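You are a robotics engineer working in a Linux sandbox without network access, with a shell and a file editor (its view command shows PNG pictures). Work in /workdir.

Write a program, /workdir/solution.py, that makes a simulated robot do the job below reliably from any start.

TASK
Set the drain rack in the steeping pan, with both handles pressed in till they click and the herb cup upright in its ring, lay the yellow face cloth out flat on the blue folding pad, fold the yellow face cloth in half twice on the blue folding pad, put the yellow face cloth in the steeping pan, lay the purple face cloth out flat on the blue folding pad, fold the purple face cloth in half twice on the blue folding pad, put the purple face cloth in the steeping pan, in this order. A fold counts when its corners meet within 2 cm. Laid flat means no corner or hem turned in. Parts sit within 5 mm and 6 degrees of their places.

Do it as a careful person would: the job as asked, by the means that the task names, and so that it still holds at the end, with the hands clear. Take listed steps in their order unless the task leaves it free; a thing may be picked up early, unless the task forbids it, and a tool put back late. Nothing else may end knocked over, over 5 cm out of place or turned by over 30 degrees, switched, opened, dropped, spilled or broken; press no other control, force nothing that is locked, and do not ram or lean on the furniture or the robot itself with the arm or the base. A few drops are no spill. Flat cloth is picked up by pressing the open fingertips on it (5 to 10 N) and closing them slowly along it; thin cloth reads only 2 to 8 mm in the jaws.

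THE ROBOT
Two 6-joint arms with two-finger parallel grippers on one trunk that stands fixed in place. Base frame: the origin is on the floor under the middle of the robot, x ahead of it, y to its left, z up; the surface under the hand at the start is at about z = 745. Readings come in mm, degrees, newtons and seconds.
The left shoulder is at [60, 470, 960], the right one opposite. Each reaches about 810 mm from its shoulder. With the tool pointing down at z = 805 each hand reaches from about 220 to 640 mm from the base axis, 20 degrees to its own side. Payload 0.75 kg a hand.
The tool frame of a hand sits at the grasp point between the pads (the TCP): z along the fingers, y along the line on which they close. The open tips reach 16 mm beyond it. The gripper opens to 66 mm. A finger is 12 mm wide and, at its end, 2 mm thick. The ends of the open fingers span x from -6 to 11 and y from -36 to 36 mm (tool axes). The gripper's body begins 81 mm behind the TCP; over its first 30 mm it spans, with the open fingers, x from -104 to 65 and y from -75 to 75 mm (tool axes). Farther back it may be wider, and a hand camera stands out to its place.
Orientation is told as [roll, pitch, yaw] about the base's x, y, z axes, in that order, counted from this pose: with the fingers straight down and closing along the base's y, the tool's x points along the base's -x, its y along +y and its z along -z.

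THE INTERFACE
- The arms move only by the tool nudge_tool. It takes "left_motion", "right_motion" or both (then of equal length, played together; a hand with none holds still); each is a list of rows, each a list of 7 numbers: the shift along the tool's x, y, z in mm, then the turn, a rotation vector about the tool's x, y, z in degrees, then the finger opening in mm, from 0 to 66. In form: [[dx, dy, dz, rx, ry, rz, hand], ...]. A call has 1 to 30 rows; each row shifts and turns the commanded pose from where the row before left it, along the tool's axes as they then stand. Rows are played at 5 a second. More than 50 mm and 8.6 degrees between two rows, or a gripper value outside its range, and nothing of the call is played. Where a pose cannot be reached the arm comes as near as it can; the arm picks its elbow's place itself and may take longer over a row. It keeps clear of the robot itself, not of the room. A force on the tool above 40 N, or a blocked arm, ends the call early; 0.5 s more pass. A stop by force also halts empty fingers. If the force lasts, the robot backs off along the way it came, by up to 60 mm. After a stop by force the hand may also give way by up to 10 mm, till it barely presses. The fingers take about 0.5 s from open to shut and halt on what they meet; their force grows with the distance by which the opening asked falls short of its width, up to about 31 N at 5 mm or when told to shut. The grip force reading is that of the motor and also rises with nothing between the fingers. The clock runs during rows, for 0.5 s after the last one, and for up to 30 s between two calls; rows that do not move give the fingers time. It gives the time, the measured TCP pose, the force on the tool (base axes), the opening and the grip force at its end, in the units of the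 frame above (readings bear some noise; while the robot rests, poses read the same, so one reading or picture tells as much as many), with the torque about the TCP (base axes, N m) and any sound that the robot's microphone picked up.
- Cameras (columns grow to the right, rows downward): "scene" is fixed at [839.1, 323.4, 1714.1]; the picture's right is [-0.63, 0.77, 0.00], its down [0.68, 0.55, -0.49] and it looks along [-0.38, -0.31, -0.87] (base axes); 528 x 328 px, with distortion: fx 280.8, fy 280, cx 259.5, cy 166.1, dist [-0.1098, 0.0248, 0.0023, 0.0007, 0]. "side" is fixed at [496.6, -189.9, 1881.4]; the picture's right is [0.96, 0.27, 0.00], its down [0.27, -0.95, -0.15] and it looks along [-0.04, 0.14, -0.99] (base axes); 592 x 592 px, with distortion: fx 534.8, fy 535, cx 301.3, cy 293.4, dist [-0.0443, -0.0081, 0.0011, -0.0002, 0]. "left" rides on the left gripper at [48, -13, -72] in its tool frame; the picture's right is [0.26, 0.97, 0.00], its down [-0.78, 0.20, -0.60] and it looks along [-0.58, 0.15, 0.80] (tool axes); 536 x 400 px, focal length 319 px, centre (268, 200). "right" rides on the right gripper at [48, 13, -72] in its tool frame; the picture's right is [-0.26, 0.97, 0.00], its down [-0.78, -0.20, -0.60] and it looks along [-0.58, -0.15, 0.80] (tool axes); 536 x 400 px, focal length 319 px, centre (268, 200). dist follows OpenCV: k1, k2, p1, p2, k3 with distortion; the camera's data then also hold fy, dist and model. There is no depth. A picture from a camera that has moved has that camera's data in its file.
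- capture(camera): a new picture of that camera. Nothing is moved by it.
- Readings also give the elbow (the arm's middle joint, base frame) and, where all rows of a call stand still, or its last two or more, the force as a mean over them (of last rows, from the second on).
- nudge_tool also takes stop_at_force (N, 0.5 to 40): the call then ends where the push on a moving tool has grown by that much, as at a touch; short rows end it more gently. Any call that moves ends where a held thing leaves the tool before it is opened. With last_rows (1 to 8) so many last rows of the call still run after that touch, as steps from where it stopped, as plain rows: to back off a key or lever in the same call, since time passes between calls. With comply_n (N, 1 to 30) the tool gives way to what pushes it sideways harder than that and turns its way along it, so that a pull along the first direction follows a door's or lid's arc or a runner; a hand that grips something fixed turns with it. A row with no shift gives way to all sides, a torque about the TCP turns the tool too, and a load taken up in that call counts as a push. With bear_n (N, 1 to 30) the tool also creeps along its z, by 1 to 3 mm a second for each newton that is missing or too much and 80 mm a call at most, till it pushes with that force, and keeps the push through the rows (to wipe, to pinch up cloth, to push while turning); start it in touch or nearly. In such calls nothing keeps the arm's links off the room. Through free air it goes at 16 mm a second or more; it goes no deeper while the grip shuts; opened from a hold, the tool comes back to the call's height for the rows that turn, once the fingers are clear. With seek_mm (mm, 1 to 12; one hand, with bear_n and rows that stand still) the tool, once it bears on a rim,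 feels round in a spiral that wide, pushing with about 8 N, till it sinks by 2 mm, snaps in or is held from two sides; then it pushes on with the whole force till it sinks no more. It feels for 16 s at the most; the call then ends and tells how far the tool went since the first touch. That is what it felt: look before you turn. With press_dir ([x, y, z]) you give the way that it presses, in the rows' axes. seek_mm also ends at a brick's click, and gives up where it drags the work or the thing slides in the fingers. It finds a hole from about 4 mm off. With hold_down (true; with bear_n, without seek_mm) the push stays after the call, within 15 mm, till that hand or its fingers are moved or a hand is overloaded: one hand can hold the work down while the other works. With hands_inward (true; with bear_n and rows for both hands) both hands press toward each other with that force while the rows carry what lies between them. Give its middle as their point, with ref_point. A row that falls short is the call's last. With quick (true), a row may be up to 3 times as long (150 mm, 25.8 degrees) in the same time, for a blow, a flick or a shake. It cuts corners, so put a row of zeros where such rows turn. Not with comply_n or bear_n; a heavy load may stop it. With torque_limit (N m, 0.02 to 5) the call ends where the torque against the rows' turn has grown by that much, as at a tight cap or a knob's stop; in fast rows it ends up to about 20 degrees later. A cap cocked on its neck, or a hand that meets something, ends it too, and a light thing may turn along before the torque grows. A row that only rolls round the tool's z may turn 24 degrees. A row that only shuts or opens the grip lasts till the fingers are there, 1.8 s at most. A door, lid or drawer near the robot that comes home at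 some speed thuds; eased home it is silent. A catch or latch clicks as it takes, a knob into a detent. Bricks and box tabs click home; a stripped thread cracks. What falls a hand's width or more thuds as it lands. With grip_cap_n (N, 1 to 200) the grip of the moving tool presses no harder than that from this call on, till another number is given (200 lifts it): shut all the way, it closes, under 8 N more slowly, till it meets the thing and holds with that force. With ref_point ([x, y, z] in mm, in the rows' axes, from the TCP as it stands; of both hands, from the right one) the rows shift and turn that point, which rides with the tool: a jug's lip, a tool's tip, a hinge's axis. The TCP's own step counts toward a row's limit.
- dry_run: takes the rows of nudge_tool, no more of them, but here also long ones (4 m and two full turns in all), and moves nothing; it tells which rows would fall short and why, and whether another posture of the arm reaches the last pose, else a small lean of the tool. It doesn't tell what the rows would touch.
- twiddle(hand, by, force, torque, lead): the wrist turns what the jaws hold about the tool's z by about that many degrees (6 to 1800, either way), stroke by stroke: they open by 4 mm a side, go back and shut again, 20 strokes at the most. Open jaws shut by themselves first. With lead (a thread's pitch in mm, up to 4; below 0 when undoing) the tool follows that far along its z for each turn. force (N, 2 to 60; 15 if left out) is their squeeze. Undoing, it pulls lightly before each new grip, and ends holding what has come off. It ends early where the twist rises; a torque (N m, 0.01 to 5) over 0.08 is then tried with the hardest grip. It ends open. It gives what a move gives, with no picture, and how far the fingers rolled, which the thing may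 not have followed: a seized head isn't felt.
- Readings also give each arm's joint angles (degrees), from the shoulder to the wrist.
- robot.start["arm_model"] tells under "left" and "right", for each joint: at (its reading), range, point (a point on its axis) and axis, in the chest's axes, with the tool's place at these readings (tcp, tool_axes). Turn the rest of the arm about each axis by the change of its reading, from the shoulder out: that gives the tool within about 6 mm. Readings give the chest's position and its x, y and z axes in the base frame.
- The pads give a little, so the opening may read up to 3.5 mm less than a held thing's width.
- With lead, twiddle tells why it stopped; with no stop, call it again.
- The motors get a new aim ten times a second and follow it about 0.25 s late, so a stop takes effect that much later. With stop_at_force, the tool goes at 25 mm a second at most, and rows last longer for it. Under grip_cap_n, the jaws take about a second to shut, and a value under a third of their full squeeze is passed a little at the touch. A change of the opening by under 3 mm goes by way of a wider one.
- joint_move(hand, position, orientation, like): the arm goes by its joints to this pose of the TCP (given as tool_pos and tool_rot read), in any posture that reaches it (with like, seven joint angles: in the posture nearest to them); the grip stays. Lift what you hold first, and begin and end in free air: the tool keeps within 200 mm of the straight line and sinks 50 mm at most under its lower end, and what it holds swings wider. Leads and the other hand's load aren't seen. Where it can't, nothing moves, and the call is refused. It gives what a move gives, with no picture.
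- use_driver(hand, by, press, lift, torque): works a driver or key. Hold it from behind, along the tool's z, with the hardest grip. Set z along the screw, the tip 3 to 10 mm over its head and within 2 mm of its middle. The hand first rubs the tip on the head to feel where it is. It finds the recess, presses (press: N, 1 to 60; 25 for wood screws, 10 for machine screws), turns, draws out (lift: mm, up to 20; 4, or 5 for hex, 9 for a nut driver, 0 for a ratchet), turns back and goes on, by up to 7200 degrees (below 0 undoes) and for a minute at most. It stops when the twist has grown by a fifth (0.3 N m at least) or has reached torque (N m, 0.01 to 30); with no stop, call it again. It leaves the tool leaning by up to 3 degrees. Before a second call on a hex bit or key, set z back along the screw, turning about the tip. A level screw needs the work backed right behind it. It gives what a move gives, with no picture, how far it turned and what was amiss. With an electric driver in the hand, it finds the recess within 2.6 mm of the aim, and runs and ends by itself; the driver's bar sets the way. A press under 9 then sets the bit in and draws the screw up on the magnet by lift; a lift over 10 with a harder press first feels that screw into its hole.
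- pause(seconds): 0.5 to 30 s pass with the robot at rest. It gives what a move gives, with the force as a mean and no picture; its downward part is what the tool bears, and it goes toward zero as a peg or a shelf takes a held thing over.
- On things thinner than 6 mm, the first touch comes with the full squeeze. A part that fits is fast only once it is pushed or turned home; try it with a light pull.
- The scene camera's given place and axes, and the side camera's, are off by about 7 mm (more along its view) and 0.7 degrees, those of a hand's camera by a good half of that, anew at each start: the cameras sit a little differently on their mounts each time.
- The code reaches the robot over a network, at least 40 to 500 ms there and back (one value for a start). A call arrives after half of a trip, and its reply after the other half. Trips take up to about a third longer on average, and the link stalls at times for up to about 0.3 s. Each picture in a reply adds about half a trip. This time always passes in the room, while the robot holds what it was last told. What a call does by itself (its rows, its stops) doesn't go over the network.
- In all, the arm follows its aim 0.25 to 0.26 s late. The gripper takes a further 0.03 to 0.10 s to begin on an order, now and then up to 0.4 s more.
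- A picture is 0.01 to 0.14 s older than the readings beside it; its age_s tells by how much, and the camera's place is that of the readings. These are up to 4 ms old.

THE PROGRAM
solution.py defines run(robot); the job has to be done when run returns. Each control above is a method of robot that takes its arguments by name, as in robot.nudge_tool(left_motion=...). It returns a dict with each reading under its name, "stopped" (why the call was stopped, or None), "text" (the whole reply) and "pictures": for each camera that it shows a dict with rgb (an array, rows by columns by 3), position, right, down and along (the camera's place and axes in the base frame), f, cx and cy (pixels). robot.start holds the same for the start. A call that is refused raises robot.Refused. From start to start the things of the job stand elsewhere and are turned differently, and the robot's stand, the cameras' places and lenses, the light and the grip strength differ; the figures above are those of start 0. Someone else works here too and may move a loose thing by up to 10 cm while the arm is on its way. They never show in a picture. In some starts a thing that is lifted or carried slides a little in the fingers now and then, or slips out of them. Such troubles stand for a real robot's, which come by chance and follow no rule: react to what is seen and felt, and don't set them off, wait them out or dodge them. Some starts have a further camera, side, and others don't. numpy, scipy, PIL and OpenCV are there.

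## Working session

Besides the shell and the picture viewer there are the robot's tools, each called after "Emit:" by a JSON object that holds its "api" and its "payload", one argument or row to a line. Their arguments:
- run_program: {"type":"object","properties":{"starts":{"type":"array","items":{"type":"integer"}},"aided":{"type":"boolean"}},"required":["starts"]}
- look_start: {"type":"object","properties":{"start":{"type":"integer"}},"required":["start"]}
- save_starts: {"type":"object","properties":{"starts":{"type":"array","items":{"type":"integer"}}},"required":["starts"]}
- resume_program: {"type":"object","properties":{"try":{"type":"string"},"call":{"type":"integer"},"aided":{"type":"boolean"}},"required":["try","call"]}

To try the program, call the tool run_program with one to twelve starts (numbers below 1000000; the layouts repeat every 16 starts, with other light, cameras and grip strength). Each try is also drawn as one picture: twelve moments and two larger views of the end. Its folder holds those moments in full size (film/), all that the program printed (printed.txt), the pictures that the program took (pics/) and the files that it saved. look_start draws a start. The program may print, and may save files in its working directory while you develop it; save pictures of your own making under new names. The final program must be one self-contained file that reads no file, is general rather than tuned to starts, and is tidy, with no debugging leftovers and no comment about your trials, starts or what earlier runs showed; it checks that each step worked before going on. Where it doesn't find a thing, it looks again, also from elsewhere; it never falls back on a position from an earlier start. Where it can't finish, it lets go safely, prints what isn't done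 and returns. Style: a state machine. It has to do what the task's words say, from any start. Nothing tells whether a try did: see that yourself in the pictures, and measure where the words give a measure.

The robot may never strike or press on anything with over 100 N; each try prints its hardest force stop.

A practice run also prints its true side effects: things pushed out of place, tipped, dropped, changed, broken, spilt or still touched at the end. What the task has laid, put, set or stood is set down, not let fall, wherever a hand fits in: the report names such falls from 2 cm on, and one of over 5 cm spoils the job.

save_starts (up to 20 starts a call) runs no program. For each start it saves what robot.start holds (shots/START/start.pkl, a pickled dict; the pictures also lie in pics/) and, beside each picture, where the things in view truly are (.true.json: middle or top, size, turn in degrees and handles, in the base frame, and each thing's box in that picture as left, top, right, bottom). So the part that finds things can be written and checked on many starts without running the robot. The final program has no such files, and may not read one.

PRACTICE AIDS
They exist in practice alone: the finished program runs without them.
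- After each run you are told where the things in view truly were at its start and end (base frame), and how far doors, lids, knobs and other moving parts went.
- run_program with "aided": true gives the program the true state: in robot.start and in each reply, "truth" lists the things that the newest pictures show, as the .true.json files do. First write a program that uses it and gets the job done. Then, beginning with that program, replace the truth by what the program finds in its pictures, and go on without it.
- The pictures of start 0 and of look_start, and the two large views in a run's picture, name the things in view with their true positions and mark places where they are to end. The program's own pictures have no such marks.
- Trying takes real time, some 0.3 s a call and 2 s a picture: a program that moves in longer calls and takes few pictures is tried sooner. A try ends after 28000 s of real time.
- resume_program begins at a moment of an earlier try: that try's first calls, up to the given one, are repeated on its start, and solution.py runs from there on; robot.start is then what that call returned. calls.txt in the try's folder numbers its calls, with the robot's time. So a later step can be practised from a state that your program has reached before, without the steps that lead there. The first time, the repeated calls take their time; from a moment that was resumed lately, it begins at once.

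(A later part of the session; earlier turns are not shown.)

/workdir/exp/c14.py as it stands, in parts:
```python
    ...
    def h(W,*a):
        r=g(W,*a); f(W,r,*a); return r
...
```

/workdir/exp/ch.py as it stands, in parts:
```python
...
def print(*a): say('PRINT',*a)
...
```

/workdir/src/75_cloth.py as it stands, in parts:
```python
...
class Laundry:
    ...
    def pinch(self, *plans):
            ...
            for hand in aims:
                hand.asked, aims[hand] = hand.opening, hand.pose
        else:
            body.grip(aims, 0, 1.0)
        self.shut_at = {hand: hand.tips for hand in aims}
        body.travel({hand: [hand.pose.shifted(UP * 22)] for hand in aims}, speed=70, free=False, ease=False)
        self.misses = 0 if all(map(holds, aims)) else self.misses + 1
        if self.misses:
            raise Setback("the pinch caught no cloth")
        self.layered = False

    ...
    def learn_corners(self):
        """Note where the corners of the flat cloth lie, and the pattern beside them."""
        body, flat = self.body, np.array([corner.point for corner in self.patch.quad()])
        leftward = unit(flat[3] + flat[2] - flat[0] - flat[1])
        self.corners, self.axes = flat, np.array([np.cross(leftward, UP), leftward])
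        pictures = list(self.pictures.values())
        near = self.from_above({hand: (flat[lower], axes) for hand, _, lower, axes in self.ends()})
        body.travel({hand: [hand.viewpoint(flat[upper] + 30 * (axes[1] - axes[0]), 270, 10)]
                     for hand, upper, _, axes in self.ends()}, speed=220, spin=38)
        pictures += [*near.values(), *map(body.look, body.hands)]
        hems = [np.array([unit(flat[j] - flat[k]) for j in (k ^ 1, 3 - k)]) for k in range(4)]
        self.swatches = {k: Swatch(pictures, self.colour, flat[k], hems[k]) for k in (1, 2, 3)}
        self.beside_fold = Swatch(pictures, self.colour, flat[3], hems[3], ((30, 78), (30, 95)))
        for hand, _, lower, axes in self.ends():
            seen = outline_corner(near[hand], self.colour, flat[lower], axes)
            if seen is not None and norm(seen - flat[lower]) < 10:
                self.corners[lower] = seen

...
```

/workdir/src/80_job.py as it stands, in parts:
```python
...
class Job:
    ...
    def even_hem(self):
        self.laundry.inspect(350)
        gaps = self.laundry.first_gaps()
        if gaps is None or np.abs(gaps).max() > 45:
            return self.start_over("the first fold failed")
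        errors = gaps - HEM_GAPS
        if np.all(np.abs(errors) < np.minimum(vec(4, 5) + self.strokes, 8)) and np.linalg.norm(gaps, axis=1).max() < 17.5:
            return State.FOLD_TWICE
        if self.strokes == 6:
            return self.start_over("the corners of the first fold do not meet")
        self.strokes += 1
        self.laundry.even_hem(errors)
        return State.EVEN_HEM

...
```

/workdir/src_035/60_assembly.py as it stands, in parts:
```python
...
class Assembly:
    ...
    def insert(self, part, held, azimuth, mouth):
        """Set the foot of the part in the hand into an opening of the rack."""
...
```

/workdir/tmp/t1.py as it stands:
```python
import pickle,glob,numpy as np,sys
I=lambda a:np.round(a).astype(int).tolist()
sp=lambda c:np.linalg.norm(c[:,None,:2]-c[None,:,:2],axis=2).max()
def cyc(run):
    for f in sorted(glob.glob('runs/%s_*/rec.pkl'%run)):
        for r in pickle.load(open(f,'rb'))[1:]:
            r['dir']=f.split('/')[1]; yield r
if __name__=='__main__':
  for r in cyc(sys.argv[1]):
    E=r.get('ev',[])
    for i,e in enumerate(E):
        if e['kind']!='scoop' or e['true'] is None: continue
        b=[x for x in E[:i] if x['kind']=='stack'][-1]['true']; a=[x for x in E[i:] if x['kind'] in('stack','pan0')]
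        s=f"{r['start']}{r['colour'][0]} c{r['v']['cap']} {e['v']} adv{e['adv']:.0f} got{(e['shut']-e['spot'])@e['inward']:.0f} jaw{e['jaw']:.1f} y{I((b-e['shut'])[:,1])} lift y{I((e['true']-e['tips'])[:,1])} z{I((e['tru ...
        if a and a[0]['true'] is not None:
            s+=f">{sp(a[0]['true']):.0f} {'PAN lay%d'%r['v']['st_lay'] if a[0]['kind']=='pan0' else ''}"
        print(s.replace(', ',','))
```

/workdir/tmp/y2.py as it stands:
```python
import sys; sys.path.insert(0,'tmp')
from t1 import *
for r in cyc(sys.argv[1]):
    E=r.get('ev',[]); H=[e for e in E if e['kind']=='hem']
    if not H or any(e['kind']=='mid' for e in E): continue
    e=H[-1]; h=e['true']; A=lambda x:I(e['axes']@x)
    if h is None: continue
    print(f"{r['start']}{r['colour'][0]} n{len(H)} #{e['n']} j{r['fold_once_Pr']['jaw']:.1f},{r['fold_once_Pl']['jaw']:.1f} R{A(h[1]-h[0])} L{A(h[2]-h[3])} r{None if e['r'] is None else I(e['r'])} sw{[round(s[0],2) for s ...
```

Emit:
{"api": "run_program", "payload": {
  "starts": [132,133,134,135,136,137,138,139,140,141,142,143],
  "aided": true
}}

```text
start 132: the program ran to its end; ended at 1501 s after 754 calls; force stops 3, the hardest at 44 N; side effects: none; picture: runs/036_start132/film.png
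truly, at the start (base frame, mm): drain rack middle [541.0, 38.0, 763.0], turned 91.0 degrees; herb cup middle [281.0, -345.0, 774.0], turned 6.0 degrees; lifting handle middle [325.0, -45.0, 782.0], turned 17.0 degrees; lifting handle middle [394.0, -106.0, 782.0], turned 43.0 degrees; face cloth middle [352.0, 362.0, 770.0], its own corners [[312.0, 420.0, 748.0], [305.0, 315.0, 748.0], [450.0, 307.0, 748.0], [314.0, 449.0, 779.0]], 27% lying open; blue folding pad top [445.0, 55.0, 749.0], turned 90.0 degrees; pan top [495.0, -280.0, 749.0], turned -90.0 degrees; face cloth middle [589.0, 467.0, 766.0], its own corners [[614.0, 469.0, 748.0], [577.0, 385.0, 783.0], [679.0, 531.0, 748.0], [572.0, 582.0, 748.0]], 33% lying open; steeping pan middle [495.0, -280.0, 770.0], turned -90.0 degrees
truly, at the end (base frame, mm): drain rack middle [500.0, -278.0, 765.0], turned 90.0 degrees; herb cup middle [617.0, -212.0, 787.0], turned -19.0 degrees; lifting handle middle [620.0, -278.0, 797.0], turned -18.0 degrees; lifting handle middle [380.0, -279.0, 797.0], turned 47.0 degrees; face cloth middle [418.0, 82.0, 752.0], its own corners [[562.0, -50.0, 754.0], [544.0, 225.0, 756.0], [271.0, 213.0, 754.0], [289.0, -61.0, 761.0]], 100% lying open; blue folding pad top [445.0, 55.0, 749.0], turned 90.0 degrees; pan top [499.0, -279.0, 749.0], turned 90.0 degrees; face cloth middle [589.0, 467.0, 766.0], its own corners [[614.0, 469.0, 748.0], [577.0, 385.0, 783.0], [679.0, 531.0, 748.0], [572.0, 582.0, 748.0]], 33% lying open; steeping pan middle [499.0, -279.0, 770.0], turned -90.0 degrees

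start 133: the program ran to its end; ended at 1386 s after 695 calls; force stops 0; side effects: none; picture: runs/036_start133/film.png
truly, at the start (base frame, mm): drain rack middle [495.0, -19.0, 765.0], turned -170.0 degrees; herb cup middle [335.0, -359.0, 774.0], turned 25.0 degrees; lifting handle middle [437.0, -506.0, 778.0], turned -41.0 degrees; lifting handle middle [319.0, -211.0, 778.0], turned 40.0 degrees; face cloth middle [377.0, 390.0, 770.0], its own corners [[334.0, 445.0, 748.0], [365.0, 339.0, 748.0], [476.0, 351.0, 751.0], [317.0, 459.0, 752.0]], 26% lying open; blue folding pad top [495.0, 5.0, 749.0], turned 90.0 degrees; pan top [545.0, -330.0, 749.0], turned -90.0 degrees; face cloth middle [692.0, 393.0, 765.0], its own corners [[720.0, 381.0, 748.0], [682.0, 298.0, 784.0], [776.0, 480.0, 748.0], [682.0, 503.0, 748.0]], 34% lying open; steeping pan middle [545.0, -330.0, 770.0], turned -90.0 degrees
truly, at the end (base frame, mm): drain rack middle [547.0, -328.0, 765.0], turned 90.0 degrees; herb cup middle [664.0, -263.0, 787.0], turned 20.0 degrees; lifting handle middle [667.0, -329.0, 797.0], turned -53.0 degrees; lifting handle middle [427.0, -328.0, 797.0], turned -69.0 degrees; face cloth middle [388.0, 24.0, 755.0], its own corners [[328.0, 150.0, 772.0], [339.0, -113.0, 774.0], [325.0, -110.0, 756.0], [318.0, 164.0, 758.0]], 51% lying open; blue folding pad top [495.0, 5.0, 749.0], turned 90.0 degrees; pan top [545.0, -330.0, 749.0], turned 90.0 degrees; face cloth middle [692.0, 393.0, 765.0], its own corners [[720.0, 381.0, 748.0], [682.0, 298.0, 784.0], [776.0, 480.0, 748.0], [682.0, 503.0, 748.0]], 34% lying open; steeping pan middle [545.0, -330.0, 770.0], turned -90.0 degrees

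start 134: the program ran to its end; ended at 854 s after 504 calls; force stops 3, the hardest at 40 N; side effects: yellow cloth is still touched; picture: runs/036_start134/film.png
truly, at the start (base frame, mm): drain rack middle [514.0, 58.0, 765.0], turned 53.0 degrees; herb cup middle [340.0, -361.0, 774.0], turned -153.0 degrees; lifting handle middle [316.0, -169.0, 782.0], turned 50.0 degrees; lifting handle middle [431.0, -162.0, 782.0], turned 131.0 degrees; face cloth middle [421.0, 380.0, 768.0], its own corners [[400.0, 448.0, 748.0], [368.0, 348.0, 748.0], [508.0, 316.0, 748.0], [401.0, 476.0, 766.0]], 26% lying open; blue folding pad top [495.0, 5.0, 749.0], turned 90.0 degrees; pan top [545.0, -330.0, 749.0], turned -90.0 degrees; face cloth middle [614.0, 414.0, 764.0], its own corners [[645.0, 408.0, 748.0], [569.0, 334.0, 748.0], [660.0, 512.0, 771.0], [641.0, 532.0, 748.0]], 27% lying open; steeping pan middle [545.0, -330.0, 770.0], turned -90.0 degrees
truly, at the end (base frame, mm): drain rack middle [547.0, -330.0, 765.0], turned 91.0 degrees; herb cup middle [662.0, -263.0, 787.0], turned -158.0 degrees; lifting handle middle [667.0, -329.0, 797.0], turned -20.0 degrees; lifting handle middle [427.0, -331.0, 797.0], turned 153.0 degrees; face cloth middle [323.0, 350.0, 876.0], its own corners [[289.0, 375.0, 867.0], [285.0, 339.0, 1000.0], [341.0, 377.0, 765.0], [370.0, 295.0, 752.0]], 18% lying open; blue folding pad top [495.0, 5.0, 749.0], turned 90.0 degrees; pan top [548.0, -330.0, 749.0], turned 90.0 degrees; face cloth middle [614.0, 414.0, 764.0], its own corners [[645.0, 408.0, 748.0], [569.0, 334.0, 748.0], [660.0, 512.0, 771.0], [641.0, 532.0, 748.0]], 27% lying open; steeping pan middle [548.0, -330.0, 770.0], turned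 -90.0 degrees

start 135: the program ran to its end; ended at 1063 s after 645 calls; force stops 1, the hardest at 52 N; side effects: none; picture: runs/036_start135/film.png
truly, at the start (base frame, mm): drain rack middle [542.0, 1.0, 765.0], turned -56.0 degrees; herb cup middle [356.0, -447.0, 774.0], turned 145.0 degrees; lifting handle middle [340.0, -242.0, 781.0], turned -90.0 degrees; lifting handle middle [300.0, -358.0, 778.0], turned -45.0 degrees; face cloth middle [395.0, 323.0, 771.0], its own corners [[347.0, 375.0, 748.0], [371.0, 263.0, 748.0], [494.0, 292.0, 750.0], [338.0, 397.0, 757.0]], 25% lying open; blue folding pad top [495.0, 5.0, 749.0], turned 90.0 degrees; pan top [545.0, -330.0, 749.0], turned -90.0 degrees; face cloth middle [654.0, 362.0, 767.0], its own corners [[685.0, 355.0, 748.0], [606.0, 286.0, 748.0], [660.0, 458.0, 774.0], [672.0, 504.0, 748.0]], 26% lying open; steeping pan middle [545.0, -330.0, 770.0], turned -90.0 degrees
truly, at the end (base frame, mm): drain rack middle [549.0, -329.0, 765.0], turned -90.0 degrees; herb cup middle [434.0, -396.0, 787.0], turned 142.0 degrees; lifting handle middle [429.0, -330.0, 797.0], turned -116.0 degrees; lifting handle middle [669.0, -329.0, 797.0], turned -97.0 degrees; face cloth middle [542.0, -321.0, 770.0], its own corners [[477.0, -253.0, 773.0], [475.0, -251.0, 768.0], [486.0, -251.0, 761.0], [483.0, -253.0, 780.0]], 27% lying open; blue folding pad top [495.0, 5.0, 749.0], turned 90.0 degrees; face cloth middle [543.0, -330.0, 797.0], its own corners [[484.0, -265.0, 799.0], [507.0, -264.0, 785.0], [486.0, -259.0, 786.0], [473.0, -269.0, 784.0]], 24% lying open; steeping pan middle [547.0, -329.0, 770.0], turned -90.0 degrees

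start 136: the program ran to its end; ended at 1481 s after 827 calls; force stops 0; side effects: none; picture: runs/036_start136/film.png
truly, at the start (base frame, mm): drain rack middle [463.0, 12.0, 765.0], turned 60.0 degrees; herb cup middle [293.0, -409.0, 774.0], turned 89.0 degrees; lifting handle middle [401.0, -191.0, 782.0], turned -95.0 degrees; lifting handle middle [306.0, -200.0, 782.0], turned -43.0 degrees; face cloth middle [339.0, 313.0, 770.0], its own corners [[289.0, 364.0, 748.0], [301.0, 255.0, 748.0], [436.0, 289.0, 748.0], [285.0, 394.0, 771.0]], 26% lying open; blue folding pad top [445.0, -45.0, 749.0], turned 90.0 degrees; pan top [495.0, -380.0, 749.0], turned -90.0 degrees; face cloth middle [634.0, 342.0, 767.0], its own corners [[657.0, 325.0, 748.0], [570.0, 283.0, 753.0], [753.0, 373.0, 748.0], [680.0, 447.0, 748.0]], 32% lying open; steeping pan middle [495.0, -380.0, 770.0], turned -90.0 degrees
truly, at the end (base frame, mm): drain rack middle [499.0, -380.0, 765.0], turned 90.0 degrees; herb cup middle [616.0, -314.0, 787.0], turned 96.0 degrees; lifting handle middle [379.0, -380.0, 797.0], turned -64.0 degrees; lifting handle middle [619.0, -380.0, 797.0], turned -82.0 degrees; face cloth middle [490.0, -371.0, 771.0], its own corners [[419.0, -310.0, 770.0], [436.0, -298.0, 774.0], [436.0, -297.0, 761.0], [421.0, -309.0, 762.0]], 27% lying open; blue folding pad top [445.0, -45.0, 749.0], turned 90.0 degrees; pan top [497.0, -380.0, 749.0], turned 90.0 degrees; face cloth middle [433.0, -15.0, 752.0], its own corners [[294.0, -148.0, 760.0], [567.0, -151.0, 752.0], [564.0, 126.0, 752.0], [298.0, 105.0, 761.0]], 97% lying open; steeping pan middle [497.0, -380.0, 770.0], turned -90.0 degrees

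start 137: the program ran to its end; ended at 470 s after 252 calls; force stops 7, the hardest at 40 N; side effects: yellow cloth is still touched; picture: runs/036_start137/film.png
truly, at the start (base frame, mm): drain rack middle [571.0, 18.0, 765.0], turned 62.0 degrees; herb cup middle [338.0, -388.0, 774.0], turned 169.0 degrees; lifting handle middle [314.0, -289.0, 778.0], turned 95.0 degrees; lifting handle middle [348.0, -80.0, 782.0], turned -83.0 degrees; face cloth middle [391.0, 384.0, 770.0], its own corners [[364.0, 448.0, 748.0], [351.0, 344.0, 748.0], [475.0, 318.0, 749.0], [362.0, 477.0, 775.0]], 25% lying open; blue folding pad top [495.0, 5.0, 749.0], turned 90.0 degrees; pan top [545.0, -330.0, 749.0], turned -90.0 degrees; face cloth middle [653.0, 368.0, 765.0], its own corners [[678.0, 359.0, 748.0], [592.0, 303.0, 763.0], [766.0, 412.0, 748.0], [663.0, 517.0, 748.0]], 37% lying open; steeping pan middle [545.0, -330.0, 770.0], turned -90.0 degrees
truly, at the end (base frame, mm): drain rack middle [551.0, -331.0, 765.0], turned 90.0 degrees; herb cup middle [667.0, -265.0, 787.0], turned 172.0 degrees; lifting handle middle [671.0, -331.0, 797.0], turned 43.0 degrees; lifting handle middle [431.0, -331.0, 797.0], turned -87.0 degrees; face cloth middle [316.0, 349.0, 875.0], its own corners [[321.0, 354.0, 748.0], [306.0, 301.0, 748.0], [279.0, 403.0, 967.0], [262.0, 348.0, 895.0]], 13% lying open; blue folding pad top [495.0, 5.0, 749.0], turned 90.0 degrees; pan top [550.0, -330.0, 749.0], turned 90.0 degrees; face cloth middle [653.0, 368.0, 765.0], its own corners [[678.0, 359.0, 748.0], [592.0, 303.0, 763.0], [766.0, 412.0, 748.0], [663.0, 517.0, 748.0]], 37% lying open; steeping pan middle [550.0, -330.0, 770.0], turned -90.0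 degrees

start 138: the program ran to its end; ended at 1440 s after 806 calls; force stops 6, the hardest at 48 N; side effects: purple cloth is still touched; picture: runs/036_start138/film.png
truly, at the start (base frame, mm): drain rack middle [490.0, 86.0, 765.0], turned -64.0 degrees; herb cup middle [290.0, -399.0, 774.0], turned -92.0 degrees; lifting handle middle [418.0, -123.0, 782.0], turned 97.0 degrees; lifting handle middle [276.0, -318.0, 778.0], turned 0.0 degrees; face cloth middle [334.0, 428.0, 767.0], its own corners [[317.0, 503.0, 748.0], [275.0, 410.0, 748.0], [411.0, 364.0, 748.0], [375.0, 509.0, 774.0]], 27% lying open; blue folding pad top [445.0, 55.0, 749.0], turned 90.0 degrees; pan top [495.0, -280.0, 749.0], turned -90.0 degrees; face cloth middle [527.0, 419.0, 765.0], its own corners [[560.0, 419.0, 750.0], [487.0, 339.0, 748.0], [606.0, 483.0, 791.0], [517.0, 560.0, 752.0]], 30% lying open; steeping pan middle [495.0, -280.0, 770.0], turned -90.0 degrees
truly, at the end (base frame, mm): drain rack middle [498.0, -278.0, 765.0], turned -90.0 degrees; herb cup middle [383.0, -343.0, 787.0], turned -118.0 degrees; lifting handle middle [378.0, -278.0, 797.0], turned 54.0 degrees; lifting handle middle [618.0, -277.0, 797.0], turned -46.0 degrees; face cloth middle [484.0, -270.0, 770.0], its own corners [[419.0, -202.0, 773.0], [433.0, -194.0, 774.0], [435.0, -198.0, 761.0], [423.0, -201.0, 764.0]], 27% lying open; blue folding pad top [445.0, 55.0, 749.0], turned 90.0 degrees; pan top [496.0, -280.0, 749.0], turned -90.0 degrees; face cloth middle [325.0, 342.0, 853.0], its own corners [[307.0, 361.0, 1050.0], [290.0, 292.0, 785.0], [367.0, 284.0, 748.0], [366.0, 308.0, 804.0]], 14% lying open; steeping pan middle [496.0, -280.0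, 770.0], turned -90.0 degrees

start 139: the program ran to its end; ended at 1529 s after 808 calls; force stops 5, the hardest at 51 N; side effects: none; picture: runs/036_start139/film.png
truly, at the start (base frame, mm): drain rack middle [531.0, 6.0, 765.0], turned -77.0 degrees; herb cup middle [291.0, -415.0, 774.0], turned -80.0 degrees; lifting handle middle [300.0, -499.0, 778.0], turned -178.0 degrees; lifting handle middle [310.0, -92.0, 782.0], turned 87.0 degrees; face cloth middle [366.0, 316.0, 768.0], its own corners [[355.0, 387.0, 748.0], [311.0, 295.0, 748.0], [446.0, 229.0, 748.0], [362.0, 413.0, 760.0]], 26% lying open; blue folding pad top [445.0, 5.0, 749.0], turned 90.0 degrees; pan top [495.0, -330.0, 749.0], turned -90.0 degrees; face cloth middle [570.0, 427.0, 762.0], its own corners [[590.0, 400.0, 748.0], [516.0, 340.0, 769.0], [690.0, 421.0, 748.0], [605.0, 543.0, 748.0]], 41% lying open; steeping pan middle [495.0, -330.0, 770.0], turned -90.0 degrees
truly, at the end (base frame, mm): drain rack middle [498.0, -330.0, 765.0], turned -90.0 degrees; herb cup middle [383.0, -397.0, 787.0], turned -26.0 degrees; lifting handle middle [618.0, -330.0, 797.0], turned 172.0 degrees; lifting handle middle [378.0, -331.0, 797.0], turned 70.0 degrees; face cloth middle [493.0, -321.0, 770.0], its own corners [[441.0, -252.0, 778.0], [441.0, -248.0, 761.0], [434.0, -245.0, 766.0], [426.0, -252.0, 770.0]], 27% lying open; blue folding pad top [445.0, 5.0, 749.0], turned 90.0 degrees; face cloth middle [475.0, -329.0, 798.0], its own corners [[446.0, -243.0, 807.0], [428.0, -254.0, 793.0], [440.0, -256.0, 790.0], [446.0, -259.0, 788.0]], 25% lying open; steeping pan middle [496.0, -330.0, 770.0], turned -90.0 degrees

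start 140: the program ran to its end; ended at 732 s after 443 calls; force stops 1, the hardest at 46 N; side effects: none; picture: runs/036_start140/film.png
truly, at the start (base frame, mm): drain rack middle [432.0, 72.0, 765.0], turned 105.0 degrees; herb cup middle [296.0, -360.0, 774.0], turned -133.0 degrees; lifting handle middle [407.0, -106.0, 782.0], turned -128.0 degrees; lifting handle middle [312.0, -290.0, 778.0], turned -147.0 degrees; face cloth middle [351.0, 424.0, 768.0], its own corners [[304.0, 478.0, 748.0], [333.0, 374.0, 748.0], [439.0, 377.0, 748.0], [343.0, 536.0, 756.0]], 26% lying open; blue folding pad top [445.0, 55.0, 749.0], turned 90.0 degrees; pan top [495.0, -280.0, 749.0], turned -90.0 degrees; face cloth middle [590.0, 448.0, 765.0], its own corners [[619.0, 444.0, 748.0], [532.0, 375.0, 750.0], [705.0, 493.0, 748.0], [597.0, 592.0, 748.0]], 34% lying open; steeping pan middle [495.0, -280.0, 770.0], turned -90.0 degrees
truly, at the end (base frame, mm): drain rack middle [498.0, -280.0, 765.0], turned 90.0 degrees; herb cup middle [614.0, -213.0, 787.0], turned -73.0 degrees; lifting handle middle [378.0, -280.0, 797.0], turned -126.0 degrees; lifting handle middle [618.0, -279.0, 797.0], turned -133.0 degrees; face cloth middle [493.0, -269.0, 770.0], its own corners [[434.0, -204.0, 761.0], [439.0, -194.0, 782.0], [426.0, -206.0, 773.0], [423.0, -205.0, 766.0]], 28% lying open; blue folding pad top [445.0, 55.0, 749.0], turned 90.0 degrees; face cloth middle [484.0, -274.0, 796.0], its own corners [[432.0, -209.0, 790.0], [440.0, -203.0, 785.0], [439.0, -199.0, 801.0], [420.0, -201.0, 792.0]], 26% lying open; steeping pan middle [496.0, -280.0, 770.0], turned -90.0 degrees

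start 141: the program ran to its end; ended at 1228 s after 642 calls; force stops 0; side effects: none; picture: runs/036_start141/film.png
truly, at the start (base frame, mm): drain rack middle [499.0, -21.0, 765.0], turned -58.0 degrees; herb cup middle [297.0, -490.0, 774.0], turned -50.0 degrees; lifting handle middle [291.0, -430.0, 778.0], turned 173.0 degrees; lifting handle middle [296.0, -230.0, 782.0], turned -176.0 degrees; face cloth middle [368.0, 309.0, 769.0], its own corners [[355.0, 379.0, 748.0], [298.0, 300.0, 754.0], [441.0, 213.0, 748.0], [344.0, 397.0, 769.0]], 24% lying open; blue folding pad top [445.0, -45.0, 749.0], turned 90.0 degrees; pan top [495.0, -380.0, 749.0], turned -90.0 degrees; face cloth middle [620.0, 349.0, 767.0], its own corners [[650.0, 351.0, 748.0], [591.0, 257.0, 755.0], [615.0, 442.0, 778.0], [594.0, 486.0, 752.0]], 27% lying open; steeping pan middle [495.0, -380.0, 770.0], turned -90.0 degrees
truly, at the end (base frame, mm): drain rack middle [499.0, -379.0, 765.0], turned -90.0 degrees; herb cup middle [384.0, -446.0, 787.0], turned -51.0 degrees; lifting handle middle [619.0, -378.0, 797.0], turned 123.0 degrees; lifting handle middle [379.0, -379.0, 797.0], turned 156.0 degrees; face cloth middle [491.0, -367.0, 769.0], its own corners [[435.0, -298.0, 779.0], [440.0, -293.0, 762.0], [433.0, -291.0, 767.0], [422.0, -302.0, 771.0]], 27% lying open; blue folding pad top [445.0, -45.0, 749.0], turned 90.0 degrees; face cloth middle [493.0, -369.0, 793.0], its own corners [[426.0, -306.0, 785.0], [442.0, -296.0, 786.0], [434.0, -302.0, 805.0], [428.0, -306.0, 792.0]], 25% lying open; steeping pan middle [498.0, -380.0, 770.0], turned -90.0 degrees

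start 142: the program ran to its end; ended at 1419 s after 752 calls; force stops 1, the hardest at 44 N; side effects: none; picture: runs/036_start142/film.png
truly, at the start (base frame, mm): drain rack middle [467.0, 56.0, 765.0], turned -46.0 degrees; herb cup middle [336.0, -340.0, 774.0], turned 66.0 degrees; lifting handle middle [316.0, -203.0, 778.0], turned -58.0 degrees; lifting handle middle [407.0, -177.0, 782.0], turned -11.0 degrees; face cloth middle [425.0, 333.0, 768.0], its own corners [[389.0, 389.0, 748.0], [379.0, 283.0, 748.0], [521.0, 293.0, 748.0], [357.0, 394.0, 748.0]], 26% lying open; blue folding pad top [495.0, 5.0, 749.0], turned 90.0 degrees; pan top [545.0, -330.0, 749.0], turned -90.0 degrees; face cloth middle [635.0, 369.0, 766.0], its own corners [[656.0, 364.0, 748.0], [571.0, 307.0, 758.0], [752.0, 406.0, 748.0], [654.0, 513.0, 751.0]], 35% lying open; steeping pan middle [545.0, -330.0, 770.0], turned -90.0 degrees
truly, at the end (base frame, mm): drain rack middle [550.0, -329.0, 765.0], turned -90.0 degrees; herb cup middle [434.0, -395.0, 787.0], turned 96.0 degrees; lifting handle middle [670.0, -329.0, 797.0], turned -111.0 degrees; lifting handle middle [430.0, -329.0, 797.0], turned -82.0 degrees; face cloth middle [388.0, 33.0, 756.0], its own corners [[323.0, 166.0, 755.0], [334.0, -106.0, 761.0], [335.0, -109.0, 768.0], [313.0, 163.0, 766.0]], 50% lying open; blue folding pad top [495.0, 5.0, 749.0], turned 90.0 degrees; pan top [549.0, -330.0, 749.0], turned -90.0 degrees; face cloth middle [635.0, 369.0, 766.0], its own corners [[656.0, 364.0, 748.0], [571.0, 307.0, 758.0], [752.0, 406.0, 748.0], [654.0, 513.0, 751.0]], 35% lying open; steeping pan middle [549.0, -330.0, 770.0], turned -90.0 degrees

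start 143: the program ran to its end; ended at 1503 s after 821 calls; force stops 6, the hardest at 52 N; side effects: none; picture: runs/036_start143/film.png
truly, at the start (base frame, mm): drain rack middle [424.0, 49.0, 765.0], turned 173.0 degrees; herb cup middle [308.0, -393.0, 774.0], turned 81.0 degrees; lifting handle middle [412.0, -147.0, 782.0], turned 129.0 degrees; lifting handle middle [300.0, -280.0, 778.0], turned -45.0 degrees; face cloth middle [418.0, 383.0, 771.0], its own corners [[401.0, 454.0, 748.0], [349.0, 374.0, 750.0], [488.0, 284.0, 748.0], [410.0, 470.0, 791.0]], 24% lying open; blue folding pad top [495.0, 5.0, 749.0], turned 90.0 degrees; pan top [545.0, -330.0, 749.0], turned -90.0 degrees; face cloth middle [651.0, 405.0, 766.0], its own corners [[685.0, 407.0, 748.0], [617.0, 325.0, 749.0], [639.0, 499.0, 776.0], [648.0, 545.0, 751.0]], 26% lying open
truly, at the end (base frame, mm): drain rack middle [548.0, -329.0, 765.0], turned 90.0 degrees; herb cup middle [664.0, -263.0, 787.0], turned 43.0 degrees; lifting handle middle [428.0, -329.0, 797.0], turned 54.0 degrees; lifting handle middle [668.0, -329.0, 797.0], turned -110.0 degrees; face cloth middle [539.0, -329.0, 775.0], its own corners [[487.0, -270.0, 763.0], [489.0, -257.0, 783.0], [476.0, -264.0, 779.0], [477.0, -261.0, 773.0]], 26% lying open; blue folding pad top [495.0, 5.0, 749.0], turned 90.0 degrees; pan top [546.0, -330.0, 749.0], turned 90.0 degrees; face cloth middle [382.0, 27.0, 756.0], its own corners [[323.0, -117.0, 767.0], [322.0, -106.0, 757.0], [321.0, 169.0, 756.0], [318.0, 148.0, 767.0]], 51% lying open; steeping pan middle [546.0, -330.0, 770.0], turned -90.0 degrees
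```

```bash
cd /workdir; for s in $(seq 132 143); do echo "$s: $(grep -h PRINT runs/036_start$s/dev.log | sed 's/PRINT //; s/The \(.\)[a-z]* cloth is opened again: /\1:/; s/the corners of the //; s/ do not meet//; s/the first fold failed/F1FAIL/; s/the pinch caught no cloth/miss/; s/LAY_OUT/L/; s/Not done.*//; s/the \(.\)[a-z]* cloth stayed on a fingertip/STUCK/' | uniq -c | awk '{$1=$1};1' | sed 's/^1 //' | tr '\n' ';' | cut -c1-420)"; done; ./py tmp/y2.py 036 | cut -c1-150
```

```text
132: SET_RACK: the handle slipped or met something;FIT_HANDLE: the handle was moved;y:second fold;y:F1FAIL;2 y:second fold;2;
133: 2 y:second fold;L: the cloth slipped out of the fingers;y:second fold;y:F1FAIL;2;
134: 4 CHECK_FOLD: STUCK;CHECK_FOLD: the yellow cloth does not come off a fingertip;2;
135: y:second fold;y:F1FAIL;
136: FIT_HANDLE: the handle was moved;2 y:second fold;2 p:second fold;1;
137: 4 L: STUCK;L: the yellow cloth does not come off a fingertip;2;
138: 3 p:second fold;2 L: STUCK;1;
139: 2 p:second fold;FOLD_TWICE: the pinch did not catch just the two layers;p:second fold;1;
140: FOLD_TWICE: the pinch did not catch just the two layers;
141: y:second fold;L: miss;FOLD_TWICE: the pinch did not catch just the two layers;
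142: L: miss;4 y:second fold;2 FOLD_TWICE: the pinch did not catch just the two layers;2;
143: FIT_CUP: the herb cup was moved;L: miss;2 y:second fold;y:F1FAIL;p:second fold;1;
132y n1 #470 j3.3,3.3 R[9,-19] L[14,-18] rNone sw[0.28,0.5,0.32,0.28]
133y n1 #644 j4.0,4.3 R[29,1] L[49,-13] rNone sw[0.25,0.3,0.21,0.25]
135y n1 #313 j3.7,3.7 R[43,-12] L[53,-15] rNone sw[0.22,0.28,0.24,0.22]
142y n4 #741 j3.2,3.7 R[0,-8] L[-4,-12] r[[1,-15],[2,-9]] sw[0.54,0.62,0.52,0.54]
143y n1 #492 j3.9,3.7 R[-12,-1] L[2,-13] rNone sw[0.32,0.6,0.3,0.32]
143p n1 #810 j3.5,2.8 R[-4,-11] L[-17,-24] r[[-15,-16],[-6,-12]] sw[0.64,0.44,0.59,0.43]
```

```bash
cd /workdir; cat > tmp/b1.py <<'EOF'
import sys; sys.path.insert(0,'tmp')
from t1 import *
np.set_printoptions(precision=1,suppress=True,linewidth=200)
for run in sys.argv[1:]:
  for r in cyc(run):
    E=r.get('ev',[]); S=[e for e in E if e['kind']=='stack' and e['true'] is not None]; M=[e for e in E if e['kind']=='mid' and e['true'] is not None]
    if not S or not M: continue
    HH=[e for e in E if e['kind']=='hem']; H=HH[-1]; S=S[0]; A=H['axes']; h,s,se=H['true']@A.T,S['true']@A.T,S['est']@A.T
    m=' '.join(f"{I(A@(e['true'][1]-e['true'][0]))}e{I(A@(e['est'][1]-e['est'][0]))}" for e in M); G=[e for e in E if e['kind']=='held']
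    P=[e for e in E if e['kind']=='pan0' and e['true'] is not None]
    print(f"{r['start']}{r['colour'][0]} {r['v']['END_GAP'][1]:.0f}/{r['v']['SLACK']} h{len(HH)} j{r['fold_twice_Pl']['jaw']:.1f} R{I(h[1]-h[0])} L{I(h[2]-h[3])} m{m} g{len(G)}{'' if G[-1]['found'] is not None else 'N'} a{I(s[1]-s[0])} b{I(s[2]-s[3])} c{I(s[3]-s[0])} w{sp(s):.0f}e{S['r']:.0f}{'>%.0f'%sp(P[0]['true']) if P else ''}".replace(', ',','))
EOF
./py tmp/b1.py 036
```

```text
132y -12/10 h3 j4.3 R[9,-13] L[4,-13] m[8,1]e[5,0] [10,-8]e[4,-10] g2N a[5,-10] b[11,-18] c[-2,4] w21e19
132y -12/10 h3 j6.8 R[10,-14] L[5,-14] m[8,-7]e[8,-5] [6,-11]e[6,-7] [5,-14]e[5,-10] g2 a[5,-14] b[8,-17] c[1,-2] w21e18
132y -8/10 h3 j5.4 R[6,-13] L[5,-14] m[6,-6]e[7,-5] [4,-11]e[5,-8] g2 a[4,-10] b[5,-17] c[9,-16] w36e33
133y -12/10 h2 j4.5 R[8,-14] L[12,-11] m[-4,5]e[2,-4] [-3,-4]e[2,-10] g3 a[-3,-3] b[14,-23] c[-7,4] w27e26
133y -12/18 h3 j6.4 R[7,-6] L[14,-13] m[7,-3]e[9,-2] [7,-13]e[6,-11] g3 a[7,-12] b[12,-16] c[5,-1] w24e19
133y -12/18 h3 j4.1 R[11,-4] L[4,-11] m[12,3]e[5,-4] [12,-7]e[5,-13] g3 a[8,-13] b[-3,-16] c[3,-7] w23e24
135y -8/10 h2 j6.9 R[2,-11] L[6,-13] m[2,-6]e[8,-4] [2,-9]e[6,-8] g2N a[3,-9] b[-62,-85] c[72,87] w119einf
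135y -12/18 h2 j6.4 R[10,-8] L[3,-14] m[11,-2]e[5,-5] [12,-10]e[6,-13] g3 a[7,-13] b[-7,-5] c[10,-3] w15e16>11
135p -12/18 h6 j4.6 R[1,-24] L[6,-16] m[-2,-5]e[2,6] [2,-22]e[4,-1] [4,-22]e[5,-2] g3 a[4,-21] b[5,-13] c[8,-17] w33e14>34
136y -8/10 h2 j5.3 R[2,-7] L[5,-10] m[4,-1]e[8,-2] [2,-9]e[6,-7] g3 a[1,-9] b[9,-19] c[2,1] w21e18
136y -8/18 h2 j3.9 R[5,-8] L[-1,-9] m[5,1]e[4,-1] [5,-6]e[5,-7] g4 a[2,-7] b[0,-17] c[11,-2] w22e22
136y -12/18 h2 j5.9 R[8,-10] L[2,-11] m[10,-3]e[10,-3] [6,-11]e[5,-11] g3 a[4,-11] b[4,-14] c[3,3] w15e13>21
136p -12/18 h3 j5.0 R[6,-12] L[-4,-13] m[7,-5]e[3,-3] [7,-10]e[3,-7] [8,-13]e[5,-12] g5 a[8,-14] b[-5,-14] c[14,-3] w19e17
136p -8/18 h2 j4.3 R[3,-6] L[-1,-12] m[-2,9]e[1,1] [-1,0]e[2,-6] g3 a[-1,1] b[1,-18] c[7,13] w18e20
138y -12/10 h2 j6.6 R[6,-6] L[4,-9] m[8,1]e[5,-2] [10,-7]e[8,-10] g2 a[8,-10] b[5,-10] c[2,-3] w15e16>16
138p -12/18 h3 j6.4 R[3,-9] L[-4,-16] m[3,-6]e[2,-3] [6,-16]e[6,-16] [6,-15]e[6,-14] g5 a[6,-16] b[-3,-9] c[4,-12] w21e25
138p -12/18 h2 j4.4 R[8,-10] L[3,-15] m[8,3]e[3,-2] [12,-10]e[4,-13] g2 a[11,-11] b[3,-19] c[5,-1] w21e20
138p -8/18 h2 j4.0 R[3,-11] L[-13,-14] m[3,-7]e[2,-1] [5,-15]e[4,-14] [5,-11]e[2,-9] g2 a[5,-12] b[-14,-13] c[20,2] w21e23
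139y -12/18 h1 j5.4 R[2,-8] L[-4,-14] m[3,-3]e[4,-5] [5,-11]e[4,-13] g2 a[3,-11] b[-4,-13] c[11,1] w14e15>16
139p -12/18 h2 j4.6 R[9,-12] L[2,-14] m[9,-6]e[6,-3] [9,-14]e[6,-14] g3 a[10,-14] b[3,-14] c[10,-9] w26e23
139p -12/10 h4 j4.5 R[7,-14] L[2,-10] m[11,-13]e[10,-11] [7,-15]e[7,-12] g4 a[7,-15] b[5,-28] c[5,-5] w34e32
139p -12/18 h6 j4.9 R[5,-12] L[-2,-10] m[4,1]e[3,2] [4,-1]e[4,-1] [3,-1]e[4,-1] g2 a[2,-2] b[5,-16] c[5,0] w19einf
139p -8/18 h2 j4.6 R[5,-13] L[2,-16] m[7,-9]e[9,-8] [5,-9]e[6,-8] g2 a[5,-9] b[6,-16] c[4,1] w17e16
140y -12/18 h3 j6.8 R[0,-5] L[-2,-10] m[3,0]e[2,-1] [5,-14]e[4,-12] g2N a[4,-13] b[4,-12] c[3,3] w16e15>19
140p -8/18 h2 j4.0 R[7,-10] L[2,-12] m[9,-3]e[6,-5] [8,-5]e[6,-6] g2 a[7,-6] b[1,-18] c[3,5] w18e15>20
141y -12/18 h2 j4.1 R[2,-10] L[-2,-11] m[3,-3]e[2,0] [5,-16]e[6,-12] g2 a[5,-16] b[0,-17] c[10,-2] w21e17
141y -8/18 h3 j6.8 R[4,-9] L[0,-12] m[5,-6]e[4,-4] [5,-10]e[5,-8] g3 a[5,-10] b[4,-12] c[3,-3] w17e15>21
141p -8/10 h4 j6.8 R[11,-10] L[-3,-14] m[11,-6]e[9,-5] [7,-9]e[4,-8] g2 a[6,-13] b[3,-6] c[4,0] w14e12>19
142y -8/10 h2 j3.8 R[4,-16] L[-2,-16] m[0,-2]e[2,1] [0,-10]e[2,-6] g2 a[-1,-9] b[1,-21] c[-4,3] w21e20
142y -8/18 h2 j4.3 R[1,-13] L[-9,-17] m[-5,6]e[2,-5] [-2,1]e[2,-7] g2 a[-3,1] b[-15,-17] c[15,19] w25e20
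142y -8/10 h2 j4.2 R[9,-3] L[8,-12] m[10,5]e[4,-1] [12,-1]e[5,-10] g3 a[7,-6] b[-1,-16] c[8,0] w17e22
142y -8/10 h2 j4.0 R[13,-5] L[9,-13] m[14,3]e[8,-5] [11,-1]e[3,-7] g3 a[9,-4] b[3,-16] c[7,1] w18e19
143y -12/10 h2 j4.8 R[5,-8] L[4,-11] m[6,0]e[8,-2] [3,-10]e[5,-10] g3 a[3,-11] b[6,-12] c[6,-5] w21e21
143y -12/18 h2 j4.2 R[7,-15] L[-3,-16] m[6,-7]e[4,-5] [6,-15]e[2,-11] g1 a[5,-15] b[-2,-14] c[15,-4] w22e18
143y -12/10 h2 j6.0 R[1,-6] L[6,-9] m[3,-1]e[2,-2] [6,-10]e[3,-11] g5 a[4,-12] b[4,-10] c[2,1] w13e15>15
143p -12/10 h3 j4.2 R[14,-17] L[5,-14] m[11,-12]e[8,-9] [10,-13]e[7,-9] g2 a[10,-13] b[3,-15] c[6,-5] w22e20
```

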